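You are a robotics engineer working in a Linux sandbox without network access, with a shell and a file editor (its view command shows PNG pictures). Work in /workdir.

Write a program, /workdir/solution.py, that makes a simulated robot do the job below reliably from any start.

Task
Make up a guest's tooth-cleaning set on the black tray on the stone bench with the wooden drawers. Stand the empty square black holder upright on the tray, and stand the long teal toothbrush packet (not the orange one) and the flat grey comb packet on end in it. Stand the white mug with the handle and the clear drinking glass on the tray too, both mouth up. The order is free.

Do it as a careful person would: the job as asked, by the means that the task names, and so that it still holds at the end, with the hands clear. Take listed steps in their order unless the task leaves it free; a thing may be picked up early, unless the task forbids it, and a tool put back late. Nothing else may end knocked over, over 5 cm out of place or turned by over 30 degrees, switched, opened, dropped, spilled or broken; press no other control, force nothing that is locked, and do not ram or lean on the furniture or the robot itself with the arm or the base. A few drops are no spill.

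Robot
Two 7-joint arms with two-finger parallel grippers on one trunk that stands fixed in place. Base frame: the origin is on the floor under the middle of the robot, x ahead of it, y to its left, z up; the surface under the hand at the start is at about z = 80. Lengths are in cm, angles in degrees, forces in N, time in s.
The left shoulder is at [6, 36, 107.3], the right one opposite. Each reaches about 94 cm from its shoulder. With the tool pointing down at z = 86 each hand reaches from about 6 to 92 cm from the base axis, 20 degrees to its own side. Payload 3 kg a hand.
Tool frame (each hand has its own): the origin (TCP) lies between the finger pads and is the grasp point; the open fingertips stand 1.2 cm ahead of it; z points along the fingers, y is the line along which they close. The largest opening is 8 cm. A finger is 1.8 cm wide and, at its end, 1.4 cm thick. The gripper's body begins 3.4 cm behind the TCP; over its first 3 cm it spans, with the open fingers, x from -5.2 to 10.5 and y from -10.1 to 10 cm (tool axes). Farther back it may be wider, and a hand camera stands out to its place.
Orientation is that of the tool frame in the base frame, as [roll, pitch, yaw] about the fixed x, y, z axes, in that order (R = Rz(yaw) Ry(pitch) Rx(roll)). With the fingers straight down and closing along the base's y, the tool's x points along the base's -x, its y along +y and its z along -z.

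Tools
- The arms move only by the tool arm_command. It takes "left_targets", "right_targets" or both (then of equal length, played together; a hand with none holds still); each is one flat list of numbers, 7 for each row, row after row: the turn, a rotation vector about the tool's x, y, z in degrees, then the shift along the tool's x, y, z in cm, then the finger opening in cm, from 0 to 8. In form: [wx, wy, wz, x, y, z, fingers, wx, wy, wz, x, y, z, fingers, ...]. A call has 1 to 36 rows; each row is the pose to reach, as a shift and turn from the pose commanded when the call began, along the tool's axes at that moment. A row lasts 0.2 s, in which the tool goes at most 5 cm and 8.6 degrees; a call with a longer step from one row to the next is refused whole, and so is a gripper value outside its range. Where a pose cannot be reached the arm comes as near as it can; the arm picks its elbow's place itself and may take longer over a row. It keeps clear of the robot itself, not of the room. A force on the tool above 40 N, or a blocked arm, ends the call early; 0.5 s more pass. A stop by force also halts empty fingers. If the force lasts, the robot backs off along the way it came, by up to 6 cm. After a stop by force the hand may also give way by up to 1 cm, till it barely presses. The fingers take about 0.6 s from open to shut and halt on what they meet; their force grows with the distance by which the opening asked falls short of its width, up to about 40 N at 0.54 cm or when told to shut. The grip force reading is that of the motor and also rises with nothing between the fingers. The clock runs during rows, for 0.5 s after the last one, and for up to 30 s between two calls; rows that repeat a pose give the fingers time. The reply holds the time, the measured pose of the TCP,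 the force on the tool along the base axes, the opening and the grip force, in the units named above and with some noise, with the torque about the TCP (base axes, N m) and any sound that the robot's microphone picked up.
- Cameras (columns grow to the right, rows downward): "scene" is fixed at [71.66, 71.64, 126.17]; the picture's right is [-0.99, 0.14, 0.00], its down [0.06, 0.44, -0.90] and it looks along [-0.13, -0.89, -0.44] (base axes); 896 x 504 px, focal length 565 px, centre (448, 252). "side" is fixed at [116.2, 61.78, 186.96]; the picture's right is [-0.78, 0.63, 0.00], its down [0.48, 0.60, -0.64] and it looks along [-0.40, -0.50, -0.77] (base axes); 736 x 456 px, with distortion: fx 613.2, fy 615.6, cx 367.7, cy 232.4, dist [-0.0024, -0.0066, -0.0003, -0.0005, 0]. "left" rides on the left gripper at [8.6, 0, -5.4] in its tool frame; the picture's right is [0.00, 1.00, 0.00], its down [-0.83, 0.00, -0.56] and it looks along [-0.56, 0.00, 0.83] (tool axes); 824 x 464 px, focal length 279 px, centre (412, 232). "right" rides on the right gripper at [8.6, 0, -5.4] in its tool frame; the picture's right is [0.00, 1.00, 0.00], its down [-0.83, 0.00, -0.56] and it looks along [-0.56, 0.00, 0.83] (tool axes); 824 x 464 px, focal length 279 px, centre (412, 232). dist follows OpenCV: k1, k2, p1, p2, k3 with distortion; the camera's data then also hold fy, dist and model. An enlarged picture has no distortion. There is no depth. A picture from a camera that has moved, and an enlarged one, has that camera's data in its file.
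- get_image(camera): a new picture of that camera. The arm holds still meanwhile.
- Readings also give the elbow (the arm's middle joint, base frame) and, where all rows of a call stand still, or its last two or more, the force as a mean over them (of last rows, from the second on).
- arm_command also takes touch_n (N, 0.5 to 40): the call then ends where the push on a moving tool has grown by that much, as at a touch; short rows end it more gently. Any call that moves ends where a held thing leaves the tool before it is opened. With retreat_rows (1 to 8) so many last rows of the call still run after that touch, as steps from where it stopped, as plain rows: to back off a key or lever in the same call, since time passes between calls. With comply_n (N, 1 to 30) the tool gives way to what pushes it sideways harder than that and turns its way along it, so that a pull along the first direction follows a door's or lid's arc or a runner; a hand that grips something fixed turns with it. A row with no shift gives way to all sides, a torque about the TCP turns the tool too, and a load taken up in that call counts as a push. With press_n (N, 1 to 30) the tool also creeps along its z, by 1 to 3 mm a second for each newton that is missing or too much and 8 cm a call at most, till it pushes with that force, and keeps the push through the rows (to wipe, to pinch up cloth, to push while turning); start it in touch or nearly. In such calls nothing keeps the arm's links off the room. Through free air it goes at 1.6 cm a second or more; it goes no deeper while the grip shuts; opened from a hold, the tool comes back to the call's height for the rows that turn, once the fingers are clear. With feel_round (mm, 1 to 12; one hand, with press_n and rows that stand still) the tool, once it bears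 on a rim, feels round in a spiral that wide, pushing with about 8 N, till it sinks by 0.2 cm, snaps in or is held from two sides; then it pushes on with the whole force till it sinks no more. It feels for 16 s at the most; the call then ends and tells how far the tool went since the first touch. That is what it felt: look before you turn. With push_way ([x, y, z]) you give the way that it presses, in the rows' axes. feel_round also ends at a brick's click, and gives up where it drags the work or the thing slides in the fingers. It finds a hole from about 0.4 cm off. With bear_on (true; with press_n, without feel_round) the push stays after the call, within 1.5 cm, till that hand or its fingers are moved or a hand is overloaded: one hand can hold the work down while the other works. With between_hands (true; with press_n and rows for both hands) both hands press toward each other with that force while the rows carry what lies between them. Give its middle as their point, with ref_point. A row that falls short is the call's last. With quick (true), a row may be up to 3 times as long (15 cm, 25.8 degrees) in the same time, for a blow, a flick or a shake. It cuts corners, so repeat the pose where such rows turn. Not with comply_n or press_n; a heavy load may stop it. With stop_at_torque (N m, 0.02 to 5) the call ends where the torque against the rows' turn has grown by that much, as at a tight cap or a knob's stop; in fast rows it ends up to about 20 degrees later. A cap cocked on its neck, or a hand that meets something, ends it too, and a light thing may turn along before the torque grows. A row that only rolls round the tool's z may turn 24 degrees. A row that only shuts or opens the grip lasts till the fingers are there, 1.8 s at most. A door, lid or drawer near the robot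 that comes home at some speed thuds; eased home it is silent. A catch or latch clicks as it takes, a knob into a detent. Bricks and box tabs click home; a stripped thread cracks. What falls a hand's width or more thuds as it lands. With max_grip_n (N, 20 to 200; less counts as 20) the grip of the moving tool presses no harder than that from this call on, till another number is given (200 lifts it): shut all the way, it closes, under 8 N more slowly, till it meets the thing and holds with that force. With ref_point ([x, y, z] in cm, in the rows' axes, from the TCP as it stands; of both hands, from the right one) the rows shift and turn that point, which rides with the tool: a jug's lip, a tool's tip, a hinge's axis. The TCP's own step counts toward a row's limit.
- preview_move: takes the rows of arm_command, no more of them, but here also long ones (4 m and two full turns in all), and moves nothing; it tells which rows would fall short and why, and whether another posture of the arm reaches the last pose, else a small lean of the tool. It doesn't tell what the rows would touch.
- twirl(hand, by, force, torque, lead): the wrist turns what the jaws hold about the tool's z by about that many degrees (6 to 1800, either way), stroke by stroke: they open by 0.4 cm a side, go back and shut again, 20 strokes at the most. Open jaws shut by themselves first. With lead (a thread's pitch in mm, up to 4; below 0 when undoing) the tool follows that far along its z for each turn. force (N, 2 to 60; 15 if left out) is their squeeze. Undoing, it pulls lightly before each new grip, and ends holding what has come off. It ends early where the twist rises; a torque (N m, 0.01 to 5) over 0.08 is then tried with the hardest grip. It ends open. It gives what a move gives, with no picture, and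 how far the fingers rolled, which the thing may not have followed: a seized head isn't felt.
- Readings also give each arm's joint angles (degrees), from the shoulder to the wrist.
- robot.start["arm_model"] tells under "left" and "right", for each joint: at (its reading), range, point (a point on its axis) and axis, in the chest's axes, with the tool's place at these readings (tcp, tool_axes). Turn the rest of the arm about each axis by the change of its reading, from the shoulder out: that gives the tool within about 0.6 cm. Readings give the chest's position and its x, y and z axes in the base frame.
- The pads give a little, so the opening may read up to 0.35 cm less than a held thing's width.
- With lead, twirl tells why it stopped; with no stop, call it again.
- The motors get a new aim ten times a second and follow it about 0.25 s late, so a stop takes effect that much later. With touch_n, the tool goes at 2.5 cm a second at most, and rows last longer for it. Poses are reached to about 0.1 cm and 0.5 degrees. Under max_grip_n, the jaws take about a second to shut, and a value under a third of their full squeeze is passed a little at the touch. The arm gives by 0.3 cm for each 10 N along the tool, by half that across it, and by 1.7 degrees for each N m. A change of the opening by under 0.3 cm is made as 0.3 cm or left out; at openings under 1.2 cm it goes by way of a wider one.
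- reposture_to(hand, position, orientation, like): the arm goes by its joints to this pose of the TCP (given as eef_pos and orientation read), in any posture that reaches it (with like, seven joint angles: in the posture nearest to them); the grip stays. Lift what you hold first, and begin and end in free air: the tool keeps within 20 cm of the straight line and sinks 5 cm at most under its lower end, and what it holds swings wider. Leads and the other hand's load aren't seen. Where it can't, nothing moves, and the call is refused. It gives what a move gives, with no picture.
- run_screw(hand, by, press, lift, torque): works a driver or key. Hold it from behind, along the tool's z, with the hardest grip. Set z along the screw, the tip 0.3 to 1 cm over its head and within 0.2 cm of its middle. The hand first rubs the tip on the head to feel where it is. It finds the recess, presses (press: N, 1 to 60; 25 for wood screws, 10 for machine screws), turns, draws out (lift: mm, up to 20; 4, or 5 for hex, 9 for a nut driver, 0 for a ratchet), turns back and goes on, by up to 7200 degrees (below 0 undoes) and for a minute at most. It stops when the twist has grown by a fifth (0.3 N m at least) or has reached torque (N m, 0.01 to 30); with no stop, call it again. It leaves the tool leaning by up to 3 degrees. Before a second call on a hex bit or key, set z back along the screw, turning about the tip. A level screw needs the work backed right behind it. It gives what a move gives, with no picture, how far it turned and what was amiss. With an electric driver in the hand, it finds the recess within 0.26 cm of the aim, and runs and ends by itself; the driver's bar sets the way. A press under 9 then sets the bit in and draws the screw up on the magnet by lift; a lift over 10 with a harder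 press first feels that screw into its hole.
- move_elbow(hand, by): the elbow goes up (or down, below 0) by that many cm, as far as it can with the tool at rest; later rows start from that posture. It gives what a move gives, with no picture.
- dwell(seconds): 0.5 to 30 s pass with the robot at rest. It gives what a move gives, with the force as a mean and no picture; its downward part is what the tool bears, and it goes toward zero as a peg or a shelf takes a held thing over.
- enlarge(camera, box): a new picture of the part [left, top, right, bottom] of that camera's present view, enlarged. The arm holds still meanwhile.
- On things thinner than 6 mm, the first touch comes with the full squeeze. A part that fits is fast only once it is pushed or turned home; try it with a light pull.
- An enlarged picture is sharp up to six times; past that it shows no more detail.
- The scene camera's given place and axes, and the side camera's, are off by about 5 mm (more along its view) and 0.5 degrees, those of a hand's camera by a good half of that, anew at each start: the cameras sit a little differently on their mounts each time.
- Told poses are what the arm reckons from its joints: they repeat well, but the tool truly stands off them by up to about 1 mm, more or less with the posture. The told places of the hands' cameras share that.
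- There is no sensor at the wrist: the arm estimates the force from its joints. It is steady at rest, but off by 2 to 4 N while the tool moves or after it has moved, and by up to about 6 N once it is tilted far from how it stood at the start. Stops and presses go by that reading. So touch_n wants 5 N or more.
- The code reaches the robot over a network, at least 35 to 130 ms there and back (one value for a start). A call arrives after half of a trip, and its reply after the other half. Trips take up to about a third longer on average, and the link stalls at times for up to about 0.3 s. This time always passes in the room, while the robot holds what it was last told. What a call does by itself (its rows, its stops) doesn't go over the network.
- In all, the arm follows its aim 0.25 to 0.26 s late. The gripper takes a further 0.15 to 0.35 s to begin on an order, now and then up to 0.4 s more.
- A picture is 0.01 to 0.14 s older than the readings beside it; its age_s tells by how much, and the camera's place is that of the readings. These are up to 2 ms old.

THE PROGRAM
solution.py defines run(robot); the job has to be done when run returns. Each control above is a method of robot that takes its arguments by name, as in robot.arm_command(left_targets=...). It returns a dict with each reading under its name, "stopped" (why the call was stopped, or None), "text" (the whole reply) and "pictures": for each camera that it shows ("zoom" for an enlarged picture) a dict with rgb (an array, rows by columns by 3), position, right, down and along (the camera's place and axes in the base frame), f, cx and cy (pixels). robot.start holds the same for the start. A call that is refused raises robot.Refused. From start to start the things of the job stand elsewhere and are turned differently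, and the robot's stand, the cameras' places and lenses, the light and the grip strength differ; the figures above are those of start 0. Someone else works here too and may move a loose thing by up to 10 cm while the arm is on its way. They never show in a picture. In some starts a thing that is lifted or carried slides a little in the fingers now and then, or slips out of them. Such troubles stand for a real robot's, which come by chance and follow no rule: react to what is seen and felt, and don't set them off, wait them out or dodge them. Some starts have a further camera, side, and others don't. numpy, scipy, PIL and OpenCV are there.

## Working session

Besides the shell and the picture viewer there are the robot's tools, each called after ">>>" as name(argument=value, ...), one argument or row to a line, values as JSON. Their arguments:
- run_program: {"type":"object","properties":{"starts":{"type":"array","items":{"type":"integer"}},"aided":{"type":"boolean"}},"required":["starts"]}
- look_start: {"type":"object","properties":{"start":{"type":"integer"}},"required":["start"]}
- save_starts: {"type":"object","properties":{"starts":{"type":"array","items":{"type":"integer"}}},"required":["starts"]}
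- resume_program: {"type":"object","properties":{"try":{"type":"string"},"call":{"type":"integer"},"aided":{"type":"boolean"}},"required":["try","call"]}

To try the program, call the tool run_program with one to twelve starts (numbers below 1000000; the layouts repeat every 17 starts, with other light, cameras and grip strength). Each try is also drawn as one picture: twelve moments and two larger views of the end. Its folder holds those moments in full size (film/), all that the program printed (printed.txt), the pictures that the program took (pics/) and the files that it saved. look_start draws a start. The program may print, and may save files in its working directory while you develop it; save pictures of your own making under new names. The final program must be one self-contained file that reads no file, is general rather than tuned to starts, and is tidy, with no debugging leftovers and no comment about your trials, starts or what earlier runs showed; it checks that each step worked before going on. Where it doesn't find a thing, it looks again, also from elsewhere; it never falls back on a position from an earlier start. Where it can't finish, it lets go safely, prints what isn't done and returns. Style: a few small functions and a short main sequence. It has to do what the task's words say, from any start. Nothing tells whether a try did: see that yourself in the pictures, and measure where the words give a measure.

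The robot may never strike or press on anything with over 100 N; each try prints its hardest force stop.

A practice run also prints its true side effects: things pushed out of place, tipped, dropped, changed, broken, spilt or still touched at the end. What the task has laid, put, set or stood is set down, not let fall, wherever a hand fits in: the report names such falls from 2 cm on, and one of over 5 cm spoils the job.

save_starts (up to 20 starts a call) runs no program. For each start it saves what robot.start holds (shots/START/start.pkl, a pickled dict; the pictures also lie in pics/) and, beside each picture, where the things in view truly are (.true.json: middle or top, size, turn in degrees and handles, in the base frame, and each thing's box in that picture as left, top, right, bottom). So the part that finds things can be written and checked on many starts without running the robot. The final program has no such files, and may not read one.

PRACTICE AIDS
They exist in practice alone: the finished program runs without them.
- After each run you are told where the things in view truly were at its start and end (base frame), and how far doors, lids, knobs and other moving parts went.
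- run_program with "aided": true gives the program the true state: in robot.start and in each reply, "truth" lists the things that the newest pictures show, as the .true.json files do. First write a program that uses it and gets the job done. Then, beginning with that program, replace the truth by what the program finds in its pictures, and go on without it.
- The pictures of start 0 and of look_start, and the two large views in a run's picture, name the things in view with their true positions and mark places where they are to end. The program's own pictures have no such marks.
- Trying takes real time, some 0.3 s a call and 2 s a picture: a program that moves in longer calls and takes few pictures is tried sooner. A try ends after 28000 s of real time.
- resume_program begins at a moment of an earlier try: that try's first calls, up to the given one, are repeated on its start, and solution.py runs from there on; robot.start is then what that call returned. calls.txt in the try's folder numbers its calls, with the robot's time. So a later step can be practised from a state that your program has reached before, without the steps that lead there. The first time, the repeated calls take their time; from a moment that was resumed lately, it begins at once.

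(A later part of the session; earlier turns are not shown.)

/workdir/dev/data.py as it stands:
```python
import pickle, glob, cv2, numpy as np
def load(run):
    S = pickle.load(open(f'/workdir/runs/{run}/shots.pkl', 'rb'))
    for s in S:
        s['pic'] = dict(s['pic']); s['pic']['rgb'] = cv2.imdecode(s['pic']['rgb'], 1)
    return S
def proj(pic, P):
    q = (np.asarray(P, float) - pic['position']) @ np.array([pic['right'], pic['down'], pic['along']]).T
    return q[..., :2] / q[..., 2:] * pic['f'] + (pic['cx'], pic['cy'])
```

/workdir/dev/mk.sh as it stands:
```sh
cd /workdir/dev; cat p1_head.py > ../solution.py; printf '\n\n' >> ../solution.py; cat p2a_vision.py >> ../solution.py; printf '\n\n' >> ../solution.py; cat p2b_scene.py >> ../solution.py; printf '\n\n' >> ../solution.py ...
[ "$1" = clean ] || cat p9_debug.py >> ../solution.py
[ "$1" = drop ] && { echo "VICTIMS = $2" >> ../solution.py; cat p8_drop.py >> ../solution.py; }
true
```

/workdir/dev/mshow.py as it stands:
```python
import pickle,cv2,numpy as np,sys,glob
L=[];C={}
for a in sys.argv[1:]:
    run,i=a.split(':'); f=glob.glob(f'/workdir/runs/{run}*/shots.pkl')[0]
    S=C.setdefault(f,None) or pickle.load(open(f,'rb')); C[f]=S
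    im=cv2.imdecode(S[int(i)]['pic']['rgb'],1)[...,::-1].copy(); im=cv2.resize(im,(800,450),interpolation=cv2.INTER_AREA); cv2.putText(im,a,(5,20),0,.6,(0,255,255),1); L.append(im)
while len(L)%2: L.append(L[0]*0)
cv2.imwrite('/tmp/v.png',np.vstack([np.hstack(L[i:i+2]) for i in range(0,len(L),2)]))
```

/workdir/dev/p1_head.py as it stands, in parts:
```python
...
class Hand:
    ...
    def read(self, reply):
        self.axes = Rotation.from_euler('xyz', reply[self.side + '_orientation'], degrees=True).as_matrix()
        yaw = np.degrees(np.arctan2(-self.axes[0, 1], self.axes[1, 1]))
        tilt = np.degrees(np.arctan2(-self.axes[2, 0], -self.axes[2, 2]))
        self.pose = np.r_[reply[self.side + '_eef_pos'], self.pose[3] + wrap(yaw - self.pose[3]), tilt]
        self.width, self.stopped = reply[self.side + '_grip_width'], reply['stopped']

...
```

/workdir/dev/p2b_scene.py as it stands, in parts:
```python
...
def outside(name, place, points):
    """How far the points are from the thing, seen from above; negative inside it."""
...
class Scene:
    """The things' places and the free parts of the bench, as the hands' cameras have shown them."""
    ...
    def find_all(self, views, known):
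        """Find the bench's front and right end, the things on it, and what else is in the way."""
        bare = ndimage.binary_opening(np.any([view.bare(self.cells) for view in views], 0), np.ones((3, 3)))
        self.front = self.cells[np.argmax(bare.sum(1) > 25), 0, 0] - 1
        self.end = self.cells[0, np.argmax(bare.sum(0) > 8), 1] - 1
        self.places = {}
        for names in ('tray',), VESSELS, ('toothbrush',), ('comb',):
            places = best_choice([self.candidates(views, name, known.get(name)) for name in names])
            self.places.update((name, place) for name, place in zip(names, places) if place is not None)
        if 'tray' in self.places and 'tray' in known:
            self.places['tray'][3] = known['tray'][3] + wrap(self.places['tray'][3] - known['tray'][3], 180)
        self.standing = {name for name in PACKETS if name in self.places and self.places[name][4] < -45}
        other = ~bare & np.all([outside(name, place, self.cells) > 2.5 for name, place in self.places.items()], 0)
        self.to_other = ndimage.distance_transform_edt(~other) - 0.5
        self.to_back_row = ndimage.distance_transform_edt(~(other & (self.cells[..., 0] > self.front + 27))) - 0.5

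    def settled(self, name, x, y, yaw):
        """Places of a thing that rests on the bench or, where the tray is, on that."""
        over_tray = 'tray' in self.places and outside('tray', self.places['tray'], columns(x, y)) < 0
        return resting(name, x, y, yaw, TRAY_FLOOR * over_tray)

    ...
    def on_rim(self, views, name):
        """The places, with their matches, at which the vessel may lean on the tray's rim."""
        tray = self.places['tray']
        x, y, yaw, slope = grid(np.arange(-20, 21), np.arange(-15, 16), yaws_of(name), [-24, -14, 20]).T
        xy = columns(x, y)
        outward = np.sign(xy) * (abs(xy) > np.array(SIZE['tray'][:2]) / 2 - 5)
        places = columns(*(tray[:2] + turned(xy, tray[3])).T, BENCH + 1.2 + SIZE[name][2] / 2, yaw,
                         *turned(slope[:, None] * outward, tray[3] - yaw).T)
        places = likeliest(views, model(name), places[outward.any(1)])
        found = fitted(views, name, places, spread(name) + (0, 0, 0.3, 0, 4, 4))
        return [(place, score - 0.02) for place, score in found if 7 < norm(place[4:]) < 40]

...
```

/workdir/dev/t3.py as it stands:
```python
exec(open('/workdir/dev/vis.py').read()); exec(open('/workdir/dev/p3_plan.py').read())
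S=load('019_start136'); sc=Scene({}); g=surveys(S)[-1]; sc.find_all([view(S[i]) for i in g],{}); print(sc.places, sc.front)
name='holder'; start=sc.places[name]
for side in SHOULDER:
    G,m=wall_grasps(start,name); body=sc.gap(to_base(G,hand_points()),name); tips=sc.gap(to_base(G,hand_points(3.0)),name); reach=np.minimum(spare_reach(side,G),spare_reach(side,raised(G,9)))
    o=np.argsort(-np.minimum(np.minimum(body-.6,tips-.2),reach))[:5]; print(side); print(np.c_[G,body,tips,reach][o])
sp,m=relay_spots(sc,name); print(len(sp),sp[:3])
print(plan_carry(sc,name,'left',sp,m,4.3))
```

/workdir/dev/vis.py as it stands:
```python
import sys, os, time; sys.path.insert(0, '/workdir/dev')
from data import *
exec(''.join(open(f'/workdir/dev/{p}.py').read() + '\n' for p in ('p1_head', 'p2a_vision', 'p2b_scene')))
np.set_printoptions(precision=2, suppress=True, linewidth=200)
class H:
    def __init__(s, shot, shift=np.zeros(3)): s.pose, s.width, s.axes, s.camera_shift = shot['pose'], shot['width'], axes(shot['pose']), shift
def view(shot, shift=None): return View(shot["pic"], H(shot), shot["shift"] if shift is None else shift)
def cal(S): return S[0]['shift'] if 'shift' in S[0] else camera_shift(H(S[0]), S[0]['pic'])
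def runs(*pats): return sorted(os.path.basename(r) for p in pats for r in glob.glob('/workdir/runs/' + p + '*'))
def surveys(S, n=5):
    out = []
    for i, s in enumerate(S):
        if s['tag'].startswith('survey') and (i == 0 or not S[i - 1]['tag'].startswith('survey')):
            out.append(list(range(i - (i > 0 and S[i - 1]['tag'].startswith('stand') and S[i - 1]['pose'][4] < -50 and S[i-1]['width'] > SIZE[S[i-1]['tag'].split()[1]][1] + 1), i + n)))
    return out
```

```bash
cd /workdir/dev; export OMP_NUM_THREADS=1; sed -i 's/return \[(place, score - 0.02) for place, score in found if 7 < norm(place\[4:\]) < 40\]/return [(place, score - 0.04) for place, score in found if 10 < norm(place[4:]) < 40]/' p2b_scene.py; grep -n "score - 0.0" p2b_scene.py; python t3.py; cat ../runs/019_start136/log.txt | cut -c1-220; python - <<'E'
exec(open('/workdir/dev/vis.py').read())
S=load('019_start136'); print(surveys(S))
E
```

```text
105:        return [(place, score - 0.04) for place, score in found if 10 < norm(place[4:]) < 40]
{'tray': array([ 75.29, -46.46,  80.9 ,  47.82,   0.  ,   0.  ]), 'mug': array([ 67.39, -51.04,  85.15,  55.01,   0.  ,   0.  ]), 'glass': array([ 78.09, -49.48,  85.  ,   0.  ,   0.  ,   0.  ]), 'holder': array([87.89,  9.33, 84.85, -0.46,  0.  ,  0.  ]), 'toothbrush': array([72.93, 24.14, 80.7 ,  0.39,  0.  ,  0.  ]), 'comb': array([69.72, 16.  , 80.3 , -0.34,  0.  ,  0.  ])} 58.0
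left
[[  87.92   12.88   89.02 -180.46  -36.      3.51   -0.28    4.03]
 [  87.92   12.88   89.02   -0.46   36.      3.51   -0.28    4.03]
 [  87.92   12.88   88.3    -0.46   24.      3.4    -0.28    1.35]
 [  87.92   12.88   88.3  -180.46  -24.      3.4    -0.28    1.35]
 [  87.86    5.78   89.02 -180.46  -36.      3.51   -0.38    1.69]]
right
[[ 87.86   5.78  89.02 179.54 -36.     3.51  -0.38  -3.43]
 [ 87.86   5.78  89.02  -0.46  36.     3.51  -0.38  -3.43]
 [ 83.89   9.36  89.02  89.54  36.    -0.37   4.73  -5.74]
 [ 87.86   5.78  88.3   -0.46  24.     3.4   -0.38  -6.02]
 [ 87.86   5.78  88.3  179.54 -24.     3.4   -0.38  -6.02]]
30 [[ 70.    -8.    84.85  -0.46   0.     0.  ]
 [ 70.   -10.    84.85  -0.46   0.     0.  ]
 [ 70.   -12.    84.85  -0.46   0.     0.  ]]
None
shift left [-0.07 -0.19  0.2 ]
shift right [-0.13 -0.19  0.07]
survey 5 58.0 -61.0 tr 0.44 0.5/0 | ho 0.33 0.2/1 | mu 0.31 0.2/1 | gl 0.43 0.2/0 | to 0.32 0.2/0 | co 0.35 0.4/1 7.7s
STEP carry right mug grasp [ 77.5 -16.5  88.1 -14.1   0. ] goal [ 67.5 -50.9  85.2  50.    0. ] z 89.0 1.0s
   again 5 mug [0.22 0.13] [-0.06  0.1 ]
   again 6 mug [0.2  0.11] [-0.03  0.12]
   lower 0.02
   take True 0.57 37.3
   again 7 tray [0.23 0.19] [-0.24 -0.05]
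   lower 0.27
survey 13 58.0 -61.0 tr 0.37 0.7/0 | ho 0.34 0.2/0 | mu 0.39 0.2/1 | gl 0.43 0.2/0 | to 0.30 0.2/0 | co 0.33 0.3/0 16.4s
STEP carry right glass grasp [62.6 -6.1 87.8  0.   0. ] goal [ 78.4 -49.1  85.    0.    0. ] z 88.9 0.9s
   again 13 glass [0.37 0.21] [-0.06  0.06]
   again 14 glass [0.33 0.19] [-0.16 -0.04]
   lower -0.04
   take True 0.39 87.2
   again 15 tray [0.29 0.28] [-0.24  0.07]
   lower 0.44
survey 21 58.0 -61.0 tr 0.35 0.6/0 | ho 0.32 0.3/1 | mu 0.38 0.3/1 | gl 0.32 0.3/0 | to 0.31 0.2/0 | co 0.36 0.4/0 12.0s
STEP carry right holder grasp [80.7  4.3 88.3 -1.1 24. ] goal [ 78.7 -38.7  85.2 140.    0. ] z 89.1 0.6s
   again 21 holder [0.07 0.31] MOVED
   take False 2.97 129.4
survey 27 58.0 -61.0 tr 0.34 0.6/0 | ho 0.31 0.1/0 | mu 0.39 0.2/0 | gl 0.32 0.3/0 | to 0.41 0.1/0 | co 0.46 0.3/0 6.3s
NO PLAN ['holder', 'toothbrush', 'comb']
[[0, 1, 2, 3, 4], [8, 9, 10, 11, 12], [16, 17, 18, 19, 20], [22, 23, 24, 25, 26]]
```

```bash
cd /workdir/dev; export OMP_NUM_THREADS=1; python mshow.py 019_start136:22 019_start136:23; cat > t8.py <<'E'
exec(open('/workdir/dev/vis.py').read())
S=load('019_start136'); sc=Scene({}); g=surveys(S)[-1]; sc.find_all([view(S[i]) for i in g],{})
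im=np.zeros((72,140,3),np.uint8); im[...]=200; im[sc.to_other<0]=(100,100,100); im[sc.to_back_row<0]=(0,0,200)
for n,p in sc.places.items(): im[outside(n,p,sc.cells)<0]=(200,100,0)
im=cv2.resize(im[::-1,::-1],None,fx=1600/140,fy=1600/140,interpolation=0)
v=cv2.imread('/tmp/v.png'); cv2.imwrite('/tmp/v.png',np.vstack([v,im]))
E
python t8.py
```

```text
(no output)
```

View /tmp/v.png

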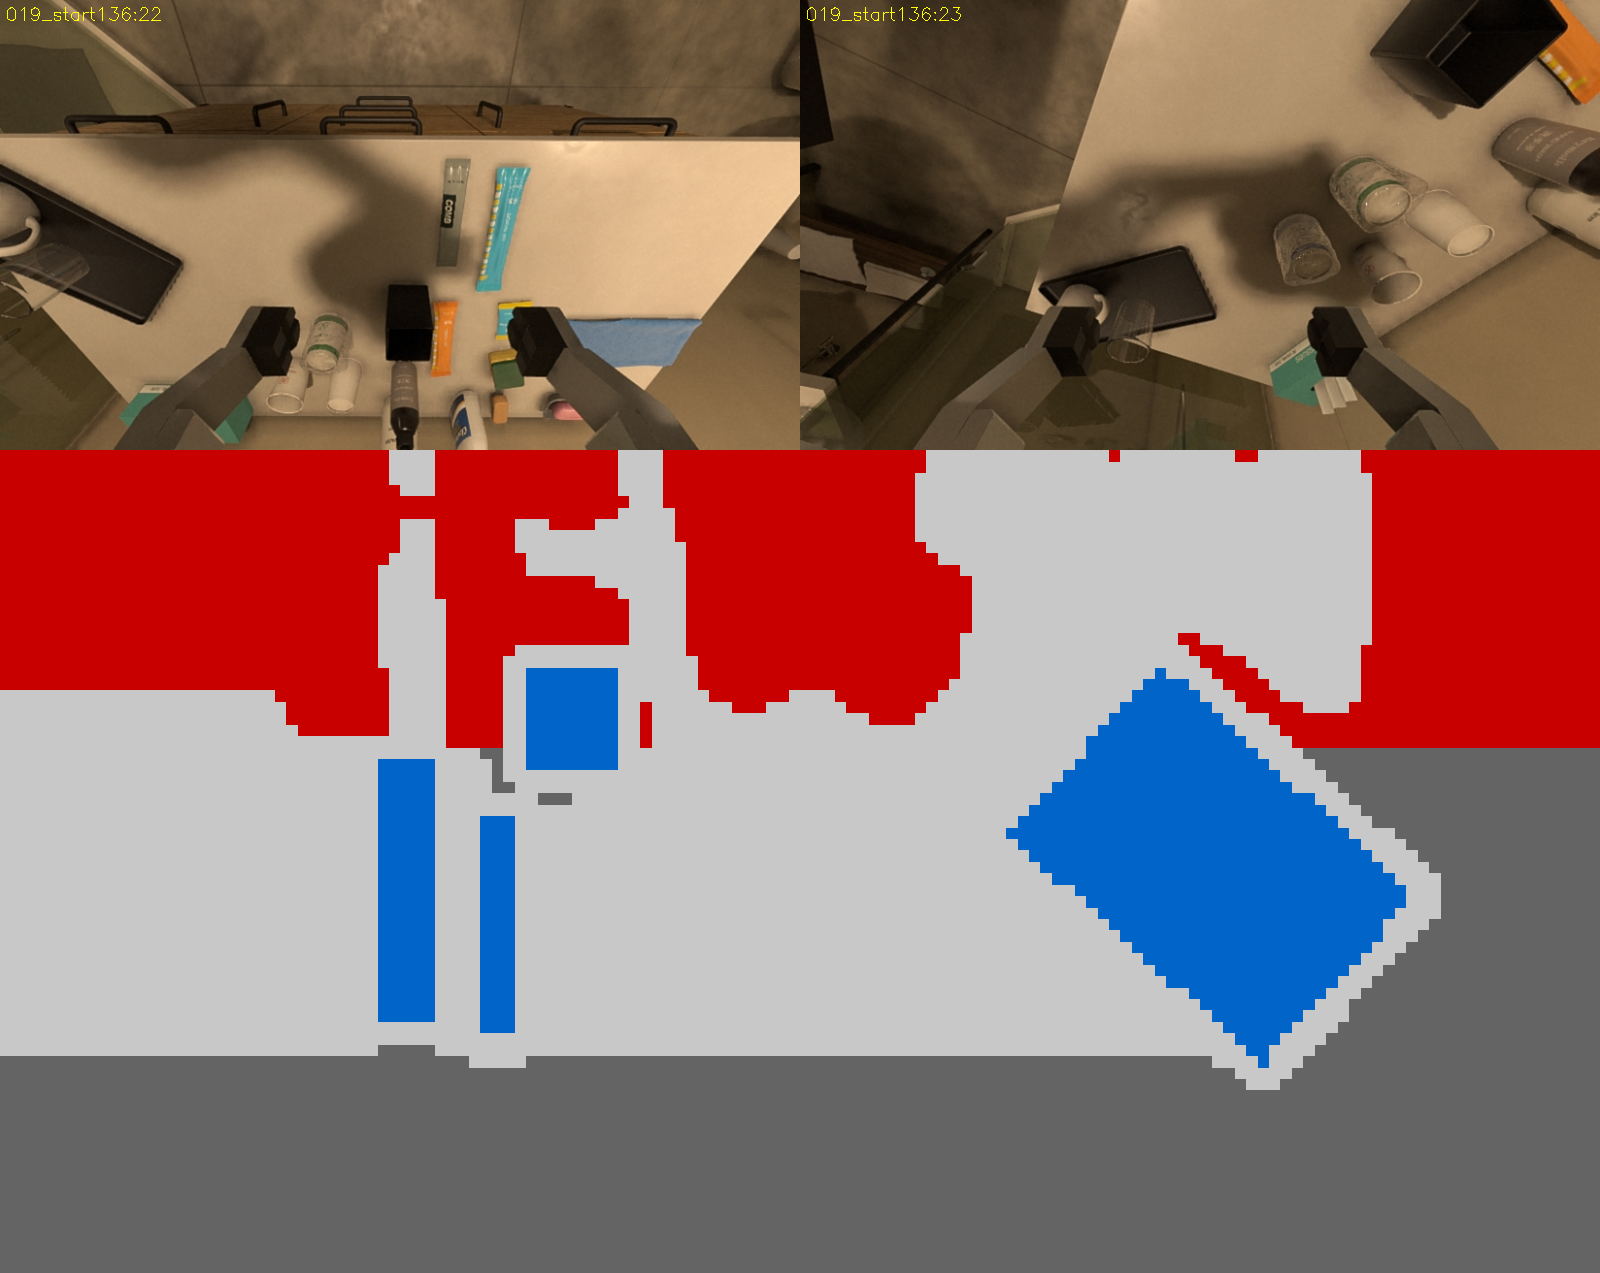

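```bash
cd /workdir/dev; export OMP_NUM_THREADS=1; python - <<'E'
s=open('p2b_scene.py').read()
a=s.index("        other = ~bare & np.all("); b=s.index("    def settled")
s=s[:a]+'''        away = np.min([outside(name, place, self.cells) for name, place in self.places.items()], 0, initial=99)
        self.to_other = ndimage.distance_transform_edt(bare | (away < 2.5)) - 0.5
        self.to_back_row = ndimage.distance_transform_edt(bare | (away < 3.8) | (self.cells[..., 0] <= self.front + 27)) - 0.5

'''+s[b:]
s=s.replace('''        self.to_other = ndimage.distance_transform_edt(bare | (away < 2.5)) - 0.5
        self.to_back_row = ndimage.distance_transform_edt(bare | (away < 3.8) | (self.cells[..., 0] <= self.front + 27)) - 0.5
''','''        in_front = self.cells[..., 0] <= self.front + 27
        self.to_other = ndimage.distance_transform_edt(bare | (away < 2.5)) - 0.5
        self.to_back_row = ndimage.distance_transform_edt(bare | (away < 3.8) | in_front) - 0.5
''')
open('p2b_scene.py','w').write(s)
E
python t3.py
```

```text
{'tray': array([ 75.29, -46.46,  80.9 ,  47.82,   0.  ,   0.  ]), 'mug': array([ 67.39, -51.04,  85.15,  55.01,   0.  ,   0.  ]), 'glass': array([ 78.09, -49.48,  85.  ,   0.  ,   0.  ,   0.  ]), 'holder': array([87.89,  9.33, 84.85, -0.46,  0.  ,  0.  ]), 'toothbrush': array([72.93, 24.14, 80.7 ,  0.39,  0.  ,  0.  ]), 'comb': array([69.72, 16.  , 80.3 , -0.34,  0.  ,  0.  ])} 58.0
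left
[[  87.86    5.78   89.02   -0.46   36.      3.51    4.68    1.69]
 [  87.86    5.78   89.02 -180.46  -36.      3.51    4.68    1.69]
 [  87.92   12.88   89.02 -180.46  -36.      3.51    0.72    4.03]
 [  87.92   12.88   89.02   -0.46   36.      3.51    0.72    4.03]
 [  87.92   12.88   88.3    -0.46   24.      3.4     0.72    1.35]]
right
[[ 87.86   5.78  89.02 179.54 -36.     3.51   4.68  -3.43]
 [ 87.86   5.78  89.02  -0.46  36.     3.51   4.68  -3.43]
 [ 83.89   9.36  89.02  89.54  36.     2.41   5.73  -5.74]
 [ 87.86   5.78  88.3   -0.46  24.     3.4    4.72  -6.02]
 [ 87.86   5.78  88.3  179.54 -24.     3.4    4.72  -6.02]]
30 [[ 70.    -8.    84.85  -0.46   0.     0.  ]
 [ 70.   -10.    84.85  -0.46   0.     0.  ]
 [ 70.   -12.    84.85  -0.46   0.     0.  ]]
(array([87.92, 12.88, 88.3 , -0.46, 24.  ]), array([[87.89,  9.33, 89.15, -0.46,  0.  ,  0.  ],
       [72.32, -5.75, 89.15, -0.46,  0.  ,  0.  ],
       [70.7 , -7.32, 89.15, -0.46,  0.  ,  0.  ],
       [70.  , -8.  , 89.15, -0.46,  0.  ,  0.  ]]), array([70.  , -8.  , 84.85, -0.46,  0.  ,  0.  ]))
```

```bash
cd /workdir/dev; export OMP_NUM_THREADS=1; sh mk.sh; python -c "import ast;ast.parse(open('/workdir/solution.py').read())"; awk 'length>120' p1_head.py p2a_vision.py p2b_scene.py p3_plan.py; python harness.py 1 17
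```

```text
bad 0 of 17 1.7s each
```

>>> run_program(
  starts=[140,141,142,143,144,145,146,147,148,149,136,139],
  aided=true,
)

```text
start 140: the program ran to its end; ended at 364 s after 159 calls; force stops 0; side effects: none; picture: runs/020_start140/film.png
truly, at the start (base frame, cm): amenity holder middle [76.0, 13.0, 84.8], turned 180.0 degrees; amenity tray top [67.6, -31.9, 80.3], turned -81.0 degrees; toothbrush packet middle [68.0, 29.0, 80.7], turned -90.0 degrees; spare amenity holder top [76.0, 13.0, 80.4], turned 180.0 degrees; comb packet middle [65.0, 21.0, 80.3], turned -90.0 degrees; tooth mug middle [60.5, -5.5, 84.7], turned -118.0 degrees; tumbler middle [57.7, 8.5, 84.6], turned -38.0 degrees; amenity tray middle [67.6, -31.9, 80.9], turned -81.0 degrees; shower cap packet middle [88.0, 35.5, 80.5]; toothbrush packet middle [94.0, 22.0, 80.7], turned -88.0 degrees; green-banded cup's bag middle [90.0, -1.0, 84.8]; green-banded cup middle [90.0, -1.0, 84.2], turned 100.0 degrees; cup drawer middle [73.6, 8.0, 66.5], slid to 0.0 (shut 0.0, open 38.0); blue-banded cup's bag middle [89.0, -13.1, 84.8]; blue-banded cup middle [89.0, -13.0, 84.2], turned 30.0 degrees; spare soap pump middle [103.5, 14.1, 98.4], slid to -0.0 (shut 0.0, open 1.3)
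truly, at the end (base frame, cm): amenity holder middle [59.3, -30.2, 85.2], turned -161.0 degrees; amenity tray top [67.6, -31.9, 80.3], turned -81.0 degrees; toothbrush packet middle [60.5, -32.9, 92.2], turned 19.0 degrees; spare amenity holder top [59.3, -30.2, 80.8], turned -161.0 degrees; comb packet middle [58.3, -27.2, 90.3], turned 19.0 degrees; tooth mug middle [75.3, -28.5, 85.1], turned -91.0 degrees; tumbler middle [68.2, -35.1, 85.0], turned -38.0 degrees; amenity tray middle [67.6, -31.9, 80.9], turned -81.0 degrees
truly, parts that move: cup drawer slides from 0 (shut) to 380 (open) mm: 0 at the start, 0 to 0 on the way, 0 at the end; spare soap pump slides from 0 (shut) to 13 (open) mm: -0 at the start, -0 to -0 on the way, -0 at the end; comb drawer slides from 0 (shut) to 380 (open) mm: 0 at the start, 0 to 0 on the way, 0 at the end; dental kit drawer slides from 0 (shut) to 380 (open) mm: 0 at the start, 0 to 0 on the way, 0 at the end; tissue drawer slides from 0 (shut) to 380 (open) mm: 0 at the start, 0 to 0 on the way, 0 at the end
The set is made up.

start 141: the program ran to its end; ended at 357 s after 158 calls; force stops 0; side effects: none; picture: runs/020_start141/film.png
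truly, at the start (base frame, cm): amenity holder middle [76.0, 3.0, 84.8], turned -180.0 degrees; amenity tray top [69.4, -55.9, 80.3], turned -73.0 degrees; toothbrush packet middle [68.0, 19.0, 80.7], turned -90.0 degrees; spare amenity holder top [76.0, 3.0, 80.4], turned -180.0 degrees; comb packet middle [65.0, 11.0, 80.3], turned -90.0 degrees; tooth mug middle [58.9, -19.0, 84.7], turned 168.0 degrees; tumbler middle [57.1, 2.1, 84.6], turned 111.0 degrees; amenity tray middle [69.4, -55.9, 80.9], turned -73.0 degrees; shower cap packet middle [88.0, 25.5, 80.5]; toothbrush packet middle [94.0, 12.0, 80.7], turned -88.0 degrees; spare soap pump middle [103.5, 4.1, 98.4], slid to -0.0 (shut 0.0, open 1.3)
truly, at the end (base frame, cm): amenity holder middle [60.8, -55.6, 85.2], turned -152.0 degrees; amenity tray top [69.4, -55.9, 80.3], turned -73.0 degrees; toothbrush packet middle [61.6, -58.4, 92.2], turned 28.0 degrees; spare amenity holder top [60.8, -55.6, 80.8], turned -152.0 degrees; comb packet middle [58.8, -53.1, 90.3], turned 28.0 degrees; tooth mug middle [74.1, -49.0, 85.1], turned 172.0 degrees; tumbler middle [70.2, -59.9, 85.0], turned 112.0 degrees; amenity tray middle [69.4, -55.9, 80.9], turned -73.0 degrees
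truly, parts that move: spare soap pump slides from 0 (shut) to 13 (open) mm: -0 at the start, -0 to -0 on the way, -0 at the end; comb drawer slides from 0 (shut) to 380 (open) mm: 0 at the start, 0 to 0 on the way, 0 at the end; cup drawer slides from 0 (shut) to 380 (open) mm: 0 at the start, 0 to 0 on the way, 0 at the end; dental kit drawer slides from 0 (shut) to 380 (open) mm: 0 at the start, 0 to 0 on the way, 0 at the end; tissue drawer slides from 0 (shut) to 380 (open) mm: 0 at the start, 0 to 0 on the way, 0 at the end
The set is made up.

start 142: the program ran to its end; ended at 316 s after 142 calls; force stops 0; side effects: none; picture: runs/020_start142/film.png
truly, at the start (base frame, cm): amenity holder middle [76.0, 8.0, 84.8], turned -180.0 degrees; amenity tray top [71.2, -47.7, 80.3], turned -41.0 degrees; toothbrush packet middle [68.0, 24.0, 80.7], turned -90.0 degrees; spare amenity holder top [76.0, 8.0, 80.4], turned -180.0 degrees; comb packet middle [65.0, 16.0, 80.3], turned -90.0 degrees; tooth mug middle [74.2, -4.0, 84.7], turned 180.0 degrees; tumbler middle [61.2, 7.5, 84.6], turned 123.0 degrees; amenity tray middle [71.2, -47.7, 80.9], turned -41.0 degrees; shower cap packet middle [88.0, 30.5, 80.5]
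truly, at the end (base frame, cm): amenity holder middle [74.0, -39.8, 85.2], turned -151.0 degrees; amenity tray top [71.2, -47.7, 80.3], turned -41.0 degrees; toothbrush packet middle [75.3, -42.4, 92.2], turned 29.0 degrees; spare amenity holder top [74.0, -39.8, 80.8], turned -151.0 degrees; comb packet middle [72.2, -37.2, 90.3], turned 29.0 degrees; tooth mug middle [61.7, -49.8, 85.1], turned 80.0 degrees; tumbler middle [73.6, -50.3, 85.0], turned 127.0 degrees; amenity tray middle [71.2, -47.7, 80.9], turned -41.0 degrees
truly, parts that move: comb drawer slides from 0 (shut) to 380 (open) mm: 0 at the start, 0 to 0 on the way, 0 at the end; cup drawer slides from 0 (shut) to 380 (open) mm: 0 at the start, 0 to 0 on the way, 0 at the end; spare soap pump slides from 0 (shut) to 13 (open) mm: -0 at the start, -0 to -0 on the way, -0 at the end; dental kit drawer slides from 0 (shut) to 380 (open) mm: 0 at the start, 0 to 0 on the way, 0 at the end; tissue drawer slides from 0 (shut) to 380 (open) mm: 0 at the start, 0 to 0 on the way, 0 at the end
The set is made up.

start 143: the program ran to its end; ended at 369 s after 167 calls; force stops 0; side effects: none; picture: runs/020_start143/film.png
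truly, at the start (base frame, cm): amenity holder middle [76.0, 13.0, 84.8], turned 180.0 degrees; amenity tray top [65.2, -23.1, 80.3], turned 158.0 degrees; toothbrush packet middle [68.0, 29.0, 80.7], turned -90.0 degrees; spare amenity holder top [76.0, 13.0, 80.4], turned 180.0 degrees; comb packet middle [65.0, 21.0, 80.3], turned -90.0 degrees; tooth mug middle [74.2, 1.0, 84.7], turned 180.0 degrees; tumbler middle [58.2, 5.2, 84.6], turned 73.0 degrees; amenity tray middle [65.2, -23.1, 80.9], turned 158.0 degrees; blue-banded cup's bag middle [89.0, -13.1, 84.8]; blue-banded cup middle [89.0, -13.0, 84.2], turned 30.0 degrees; comb drawer middle [73.6, -34.2, 66.5], slid to 0.0 (shut 0.0, open 38.0)
truly, at the end (base frame, cm): amenity holder middle [65.4, -14.5, 85.2], turned 160.0 degrees; amenity tray top [65.2, -23.1, 80.3], turned 158.0 degrees; toothbrush packet middle [68.5, -15.6, 92.2], turned 70.0 degrees; spare amenity holder top [65.4, -14.5, 80.8], turned 160.0 degrees; comb packet middle [62.0, -13.2, 90.3], turned 70.0 degrees; tooth mug middle [58.4, -27.7, 85.1], turned 95.0 degrees; tumbler middle [68.5, -24.0, 85.0], turned 74.0 degrees; amenity tray middle [65.2, -23.1, 80.9], turned 158.0 degrees
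truly, parts that move: comb drawer slides from 0 (shut) to 380 (open) mm: 0 at the start, 0 to 0 on the way, 0 at the end; cup drawer slides from 0 (shut) to 380 (open) mm: 0 at the start, 0 to 0 on the way, 0 at the end; spare soap pump slides from 0 (shut) to 13 (open) mm: -0 at the start, -0 to -0 on the way, -0 at the end; dental kit drawer slides from 0 (shut) to 380 (open) mm: 0 at the start, 0 to 0 on the way, 0 at the end; tissue drawer slides from 0 (shut) to 380 (open) mm: 0 at the start, 0 to 0 on the way, 0 at the end
The set is made up.

start 144: the program ran to its end; ended at 346 s after 155 calls; force stops 0; side effects: none; picture: runs/020_start144/film.png
truly, at the start (base frame, cm): amenity holder middle [76.0, 8.0, 84.8], turned -180.0 degrees; amenity tray top [65.2, -30.9, 80.3], turned -21.0 degrees; toothbrush packet middle [68.0, 24.0, 80.7], turned -90.0 degrees; comb packet middle [65.0, 16.0, 80.3], turned -90.0 degrees; tooth mug middle [74.2, -4.0, 84.7], turned 180.0 degrees; tumbler middle [62.2, 3.7, 84.6], turned 13.0 degrees; amenity tray middle [65.2, -30.9, 80.9], turned -21.0 degrees
truly, at the end (base frame, cm): amenity holder middle [65.5, -22.1, 85.2], turned 160.0 degrees; amenity tray top [65.2, -30.9, 80.3], turned -22.0 degrees; toothbrush packet middle [68.5, -23.2, 92.2], turned 70.0 degrees; spare amenity holder top [65.5, -22.1, 80.8], turned 160.0 degrees; comb packet middle [62.1, -20.7, 90.3], turned 70.0 degrees; tooth mug middle [57.8, -35.5, 85.1], turned 103.0 degrees; tumbler middle [68.4, -32.3, 85.0], turned 16.0 degrees; amenity tray middle [65.2, -30.9, 80.9], turned -22.0 degrees
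truly, parts that move: comb drawer slides from 0 (shut) to 380 (open) mm: 0 at the start, 0 to 0 on the way, 0 at the end; cup drawer slides from 0 (shut) to 380 (open) mm: 0 at the start, 0 to 0 on the way, 0 at the end; spare soap pump slides from 0 (shut) to 13 (open) mm: -0 at the start, -0 to -0 on the way, -0 at the end; dental kit drawer slides from 0 (shut) to 380 (open) mm: 0 at the start, 0 to 0 on the way, 0 at the end; tissue drawer slides from 0 (shut) to 380 (open) mm: 0 at the start, 0 to 0 on the way, 0 at the end
The set is made up.

start 145: the program ran to its end; ended at 392 s after 180 calls; force stops 0; side effects: none; picture: runs/020_start145/film.png
truly, at the start (base frame, cm): amenity holder middle [74.2, 10.0, 84.8], turned -1.0 degrees; amenity tray top [66.4, -30.1, 80.3], turned 153.0 degrees; toothbrush packet middle [68.0, 29.0, 80.7], turned -90.0 degrees; spare amenity holder top [74.2, 10.0, 80.4], turned -1.0 degrees; comb packet middle [65.0, 21.0, 80.3], turned -90.0 degrees; tooth mug middle [73.4, -4.7, 84.7], turned -9.0 degrees; tumbler middle [63.4, 6.2, 84.6], turned 7.0 degrees; amenity tray middle [66.4, -30.1, 80.9], turned 153.0 degrees; blue-banded cup's bag middle [89.0, -13.1, 84.8]; blue-banded cup middle [89.0, -13.0, 84.2], turned 30.0 degrees
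truly, at the end (base frame, cm): amenity holder middle [67.0, -21.8, 85.2], turned -150.0 degrees; amenity tray top [66.4, -30.1, 80.3], turned 153.0 degrees; toothbrush packet middle [68.2, -24.4, 92.2], turned 30.0 degrees; spare amenity holder top [67.0, -21.8, 80.8], turned -150.0 degrees; comb packet middle [65.4, -19.1, 90.3], turned 30.0 degrees; tooth mug middle [60.6, -36.8, 85.1], turned -18.0 degrees; tumbler middle [69.4, -31.4, 85.0], turned 6.0 degrees; amenity tray middle [66.4, -30.1, 80.9], turned 153.0 degrees
truly, parts that move: comb drawer slides from 0 (shut) to 380 (open) mm: 0 at the start, 0 to 0 on the way, 0 at the end; cup drawer slides from 0 (shut) to 380 (open) mm: 0 at the start, 0 to 0 on the way, 0 at the end; spare soap pump slides from 0 (shut) to 13 (open) mm: -0 at the start, -0 to -0 on the way, -0 at the end; dental kit drawer slides from 0 (shut) to 380 (open) mm: 0 at the start, 0 to 0 on the way, 0 at the end; tissue drawer slides from 0 (shut) to 380 (open) mm: 0 at the start, 0 to 0 on the way, 0 at the end
The set is made up.

start 146: the program ran to its end; ended at 298 s after 137 calls; force stops 0; side effects: none; picture: runs/020_start146/film.png
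truly, at the start (base frame, cm): amenity holder middle [70.8, -1.2, 84.8], turned 179.0 degrees; amenity tray top [69.6, -43.9, 80.3], turned 113.0 degrees; toothbrush packet middle [68.0, 24.0, 80.7], turned -90.0 degrees; spare amenity holder top [70.8, -1.2, 80.4], turned 179.0 degrees; comb packet middle [60.0, 12.1, 80.3], turned -47.0 degrees; tooth mug middle [75.9, -20.9, 84.7], turned 23.0 degrees; tumbler middle [58.3, -17.8, 84.6], turned 148.0 degrees; amenity tray middle [69.6, -43.9, 80.9], turned 113.0 degrees
truly, at the end (base frame, cm): amenity holder middle [60.9, -44.3, 85.2], turned -170.0 degrees; amenity tray top [69.6, -43.9, 80.3], turned 113.0 degrees; toothbrush packet middle [60.9, -47.2, 92.2], turned 10.0 degrees; spare amenity holder top [60.9, -44.3, 80.8], turned -170.0 degrees; comb packet middle [60.2, -41.3, 90.3], turned 9.0 degrees; tooth mug middle [77.3, -38.6, 85.1], turned -42.0 degrees; tumbler middle [70.8, -47.8, 85.0], turned 153.0 degrees; amenity tray middle [69.6, -43.9, 80.9], turned 113.0 degrees
truly, parts that move: comb drawer slides from 0 (shut) to 380 (open) mm: 0 at the start, 0 to 0 on the way, 0 at the end; cup drawer slides from 0 (shut) to 380 (open) mm: 0 at the start, 0 to 0 on the way, 0 at the end; spare soap pump slides from 0 (shut) to 13 (open) mm: -0 at the start, -0 to -0 on the way, -0 at the end; dental kit drawer slides from 0 (shut) to 380 (open) mm: 0 at the start, 0 to 0 on the way, 0 at the end; tissue drawer slides from 0 (shut) to 380 (open) mm: 0 at the start, 0 to 0 on the way, 0 at the end
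The set is made up.

start 147: the program ran to its end; ended at 324 s after 150 calls; force stops 0; side effects: none; picture: runs/020_start147/film.png
truly, at the start (base frame, cm): amenity holder middle [76.0, 8.0, 84.8], turned 180.0 degrees; amenity tray top [65.3, -48.7, 80.3], turned -109.0 degrees; toothbrush packet middle [68.6, 24.9, 80.7], turned -88.0 degrees; spare amenity holder top [76.0, 8.0, 80.4], turned 180.0 degrees; comb packet middle [65.0, 16.0, 80.3], turned -90.0 degrees; tooth mug middle [71.4, -8.4, 84.7], turned -100.0 degrees; tumbler middle [57.9, 1.6, 84.6], turned 12.0 degrees; amenity tray middle [65.3, -48.7, 80.9], turned -109.0 degrees; blue-banded cup's bag middle [89.0, -18.1, 84.8]; blue-banded cup middle [89.0, -18.0, 84.2], turned 30.0 degrees; shower cap packet middle [88.0, 30.5, 80.5]; green-banded cup's bag middle [90.0, -6.0, 84.8]; green-banded cup middle [90.0, -6.0, 84.2], turned 100.0 degrees
truly, at the end (base frame, cm): amenity holder middle [58.2, -43.2, 85.2], turned 170.0 degrees; amenity tray top [65.3, -48.7, 80.3], turned -109.0 degrees; toothbrush packet middle [61.4, -43.3, 90.3], turned 80.0 degrees; spare amenity holder top [58.2, -43.2, 80.8], turned 170.0 degrees; comb packet middle [58.7, -42.1, 89.4], turned 80.0 degrees; tooth mug middle [74.2, -50.0, 85.1], turned -103.0 degrees; tumbler middle [64.0, -51.9, 85.0], turned 11.0 degrees; amenity tray middle [65.3, -48.7, 80.9], turned -109.0 degrees
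truly, parts that move: comb drawer slides from 0 (shut) to 380 (open) mm: 0 at the start, 0 to 0 on the way, 0 at the end; cup drawer slides from 0 (shut) to 380 (open) mm: 0 at the start, 0 to 0 on the way, 0 at the end; spare soap pump slides from 0 (shut) to 13 (open) mm: -0 at the start, -0 to -0 on the way, -0 at the end; dental kit drawer slides from 0 (shut) to 380 (open) mm: 0 at the start, 0 to 0 on the way, 0 at the end; tissue drawer slides from 0 (shut) to 380 (open) mm: 0 at the start, 0 to 0 on the way, 0 at the end
The set is made up.

start 148: the program ran to its end; ended at 303 s after 138 calls; force stops 0; side effects: none; picture: runs/020_start148/film.png
truly, at the start (base frame, cm): amenity holder middle [76.0, 13.0, 84.8], turned 180.0 degrees; amenity tray top [66.3, -33.4, 80.3], turned -103.0 degrees; toothbrush packet middle [64.5, 26.7, 80.7], turned -91.0 degrees; spare amenity holder top [76.0, 13.0, 80.4], turned 180.0 degrees; comb packet middle [65.0, 21.0, 80.3], turned -90.0 degrees; tooth mug middle [74.2, 1.0, 84.7], turned 180.0 degrees; tumbler middle [70.9, -11.8, 84.6], turned -1.0 degrees; amenity tray middle [66.3, -33.4, 80.9], turned -103.0 degrees; blue-banded cup's bag middle [89.0, -13.1, 84.8]; blue-banded cup middle [89.0, -13.0, 84.2], turned 30.0 degrees
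truly, at the end (base frame, cm): amenity holder middle [58.8, -29.4, 85.2], turned 110.0 degrees; amenity tray top [66.3, -33.4, 80.3], turned -103.0 degrees; toothbrush packet middle [59.6, -32.6, 92.2], turned 20.0 degrees; spare amenity holder top [58.8, -29.4, 80.8], turned 110.0 degrees; comb packet middle [57.5, -26.0, 90.3], turned 20.0 degrees; tooth mug middle [63.4, -37.2, 85.1], turned -179.0 degrees; tumbler middle [75.1, -32.4, 85.0], turned 0.0 degrees; amenity tray middle [66.3, -33.4, 80.9], turned -103.0 degrees
truly, parts that move: comb drawer slides from 0 (shut) to 380 (open) mm: 0 at the start, 0 to 0 on the way, 0 at the end; spare soap pump slides from 0 (shut) to 13 (open) mm: -0 at the start, -0 to -0 on the way, -0 at the end; cup drawer slides from 0 (shut) to 380 (open) mm: 0 at the start, 0 to 0 on the way, 0 at the end; dental kit drawer slides from 0 (shut) to 380 (open) mm: 0 at the start, 0 to 0 on the way, 0 at the end; tissue drawer slides from 0 (shut) to 380 (open) mm: 0 at the start, 0 to 0 on the way, 0 at the end
The set is made up.

start 149: the program ran to its end; ended at 355 s after 159 calls; force stops 0; side effects: none; picture: runs/020_start149/film.png
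truly, at the start (base frame, cm): amenity holder middle [76.0, 3.0, 84.8], turned -180.0 degrees; amenity tray top [69.4, -48.3, 80.3], turned 64.0 degrees; toothbrush packet middle [68.0, 19.0, 80.7], turned -90.0 degrees; spare amenity holder top [76.0, 3.0, 80.4], turned -180.0 degrees; comb packet middle [65.0, 11.0, 80.3], turned -90.0 degrees; tooth mug middle [74.2, -9.0, 84.7], turned 180.0 degrees; tumbler middle [59.3, -3.0, 84.6], turned -62.0 degrees; shower cap packet middle [88.0, 25.5, 80.5]; toothbrush packet middle [94.0, 12.0, 80.7], turned -88.0 degrees; amenity tray middle [69.4, -48.3, 80.9], turned 64.0 degrees; spare soap pump middle [103.5, 4.1, 98.4], slid to -0.0 (shut 0.0, open 1.3); green-banded cup's bag middle [90.0, -10.9, 84.8]; green-banded cup middle [90.0, -11.0, 84.2], turned 100.0 degrees; pump collar middle [104.0, 4.0, 88.5], turned -85.0 degrees; cup drawer middle [73.6, -2.0, 66.5], slid to 0.0 (shut 0.0, open 38.0); hand wash bottle middle [104.0, 4.0, 87.5], turned -85.0 degrees
truly, at the end (base frame, cm): amenity holder middle [63.3, -41.7, 85.2], turned -139.0 degrees; amenity tray top [69.4, -48.3, 80.3], turned 64.0 degrees; toothbrush packet middle [65.2, -43.9, 92.2], turned 41.0 degrees; spare amenity holder top [63.3, -41.7, 80.8], turned -139.0 degrees; comb packet middle [61.7, -39.7, 90.3], turned 41.0 degrees; tooth mug middle [76.6, -47.9, 85.1], turned 160.0 degrees; tumbler middle [67.7, -51.0, 85.0], turned -54.0 degrees; amenity tray middle [69.4, -48.3, 80.9], turned 64.0 degrees
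truly, parts that move: spare soap pump slides from 0 (shut) to 13 (open) mm: -0 at the start, -0 to -0 on the way, -0 at the end; cup drawer slides from 0 (shut) to 380 (open) mm: 0 at the start, 0 to 0 on the way, 0 at the end; comb drawer slides from 0 (shut) to 380 (open) mm: 0 at the start, 0 to 0 on the way, 0 at the end; dental kit drawer slides from 0 (shut) to 380 (open) mm: 0 at the start, 0 to 0 on the way, 0 at the end; tissue drawer slides from 0 (shut) to 380 (open) mm: 0 at the start, 0 to 0 on the way, 0 at the end
The set is made up.

start 136: the program ran to its end; ended at 374 s after 166 calls; force stops 0; side effects: none; picture: runs/020_start136/film.png
truly, at the start (base frame, cm): amenity holder middle [81.0, 8.0, 84.8], turned 180.0 degrees; amenity tray top [76.3, -47.1, 80.3], turned -41.0 degrees; toothbrush packet middle [73.0, 24.0, 80.7], turned -90.0 degrees; spare amenity holder top [81.0, 8.0, 80.4], turned 180.0 degrees; comb packet middle [70.0, 16.0, 80.3], turned -90.0 degrees; tooth mug middle [80.4, -12.5, 84.7], turned 15.0 degrees; tumbler middle [62.8, -2.3, 84.6], turned 54.0 degrees; amenity tray middle [76.3, -47.1, 80.9], turned -41.0 degrees
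truly, at the end (base frame, cm): amenity holder middle [79.1, -38.8, 85.2], turned 140.0 degrees; amenity tray top [76.3, -47.1, 80.3], turned -41.0 degrees; toothbrush packet middle [81.7, -40.8, 92.2], turned -130.0 degrees; spare amenity holder top [79.1, -38.8, 80.8], turned 140.0 degrees; comb packet middle [76.5, -36.3, 90.3], turned 50.0 degrees; tooth mug middle [68.2, -49.9, 85.1], turned 51.0 degrees; tumbler middle [78.5, -49.1, 85.0], turned 52.0 degrees; amenity tray middle [76.3, -47.1, 80.9], turned -41.0 degrees
truly, parts that move: spare soap pump slides from 0 (shut) to 13 (open) mm: -0 at the start, -0 to -0 on the way, -0 at the end; comb drawer slides from 0 (shut) to 380 (open) mm: 0 at the start, 0 to 0 on the way, 0 at the end; cup drawer slides from 0 (shut) to 380 (open) mm: 0 at the start, 0 to 0 on the way, 0 at the end; dental kit drawer slides from 0 (shut) to 380 (open) mm: 0 at the start, 0 to 0 on the way, 0 at the end; tissue drawer slides from 0 (shut) to 380 (open) mm: 0 at the start, 0 to 0 on the way, 0 at the end
The set is made up.

start 139: the program ran to its end; ended at 396 s after 178 calls; force stops 0; side effects: none; picture: runs/020_start139/film.png
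truly, at the start (base frame, cm): amenity holder middle [76.0, 13.0, 84.8], turned -180.0 degrees; amenity tray top [72.2, -33.5, 80.3], turned 109.0 degrees; toothbrush packet middle [68.0, 29.0, 80.7], turned -90.0 degrees; spare amenity holder top [76.0, 13.0, 80.4], turned -180.0 degrees; comb packet middle [65.0, 21.0, 80.3], turned -90.0 degrees; tooth mug middle [72.4, -4.1, 84.7], turned -50.0 degrees; tumbler middle [57.9, -0.5, 84.6], turned -2.0 degrees; amenity tray middle [72.2, -33.5, 80.9], turned 109.0 degrees; green-banded cup's bag middle [90.0, -0.9, 84.8]; green-banded cup middle [90.0, -1.0, 84.2], turned 100.0 degrees; toothbrush packet middle [94.0, 22.0, 80.7], turned -88.0 degrees; spare soap pump middle [103.5, 14.1, 98.4], slid to -0.0 (shut 0.0, open 1.3); shower cap packet middle [88.0, 35.5, 80.5]; pump collar middle [104.0, 14.0, 88.5], turned -85.0 degrees; cup drawer middle [73.6, 8.0, 66.5], slid to 0.0 (shut 0.0, open 38.0); hand wash bottle middle [104.0, 14.0, 87.5], turned -85.0 degrees
truly, at the end (base frame, cm): amenity holder middle [63.5, -33.4, 85.2], turned -150.0 degrees; amenity tray top [72.2, -33.5, 80.3], turned 109.0 degrees; toothbrush packet middle [64.7, -36.0, 92.2], turned 30.0 degrees; comb packet middle [61.7, -31.1, 90.3], turned 31.0 degrees; tooth mug middle [79.7, -29.0, 85.1], turned -39.0 degrees; tumbler middle [73.1, -37.4, 85.0], turned -2.0 degrees; amenity tray middle [72.2, -33.5, 80.9], turned 109.0 degrees
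truly, parts that move: spare soap pump slides from 0 (shut) to 13 (open) mm: -0 at the start, -0 to -0 on the way, -0 at the end; cup drawer slides from 0 (shut) to 380 (open) mm: 0 at the start, 0 to 0 on the way, 0 at the end; comb drawer slides from 0 (shut) to 380 (open) mm: 0 at the start, 0 to 0 on the way, 0 at the end; dental kit drawer slides from 0 (shut) to 380 (open) mm: 0 at the start, 0 to 0 on the way, 0 at the end; tissue drawer slides from 0 (shut) to 380 (open) mm: 0 at the start, 0 to 0 on the way, 0 at the end
The set is made up.
```

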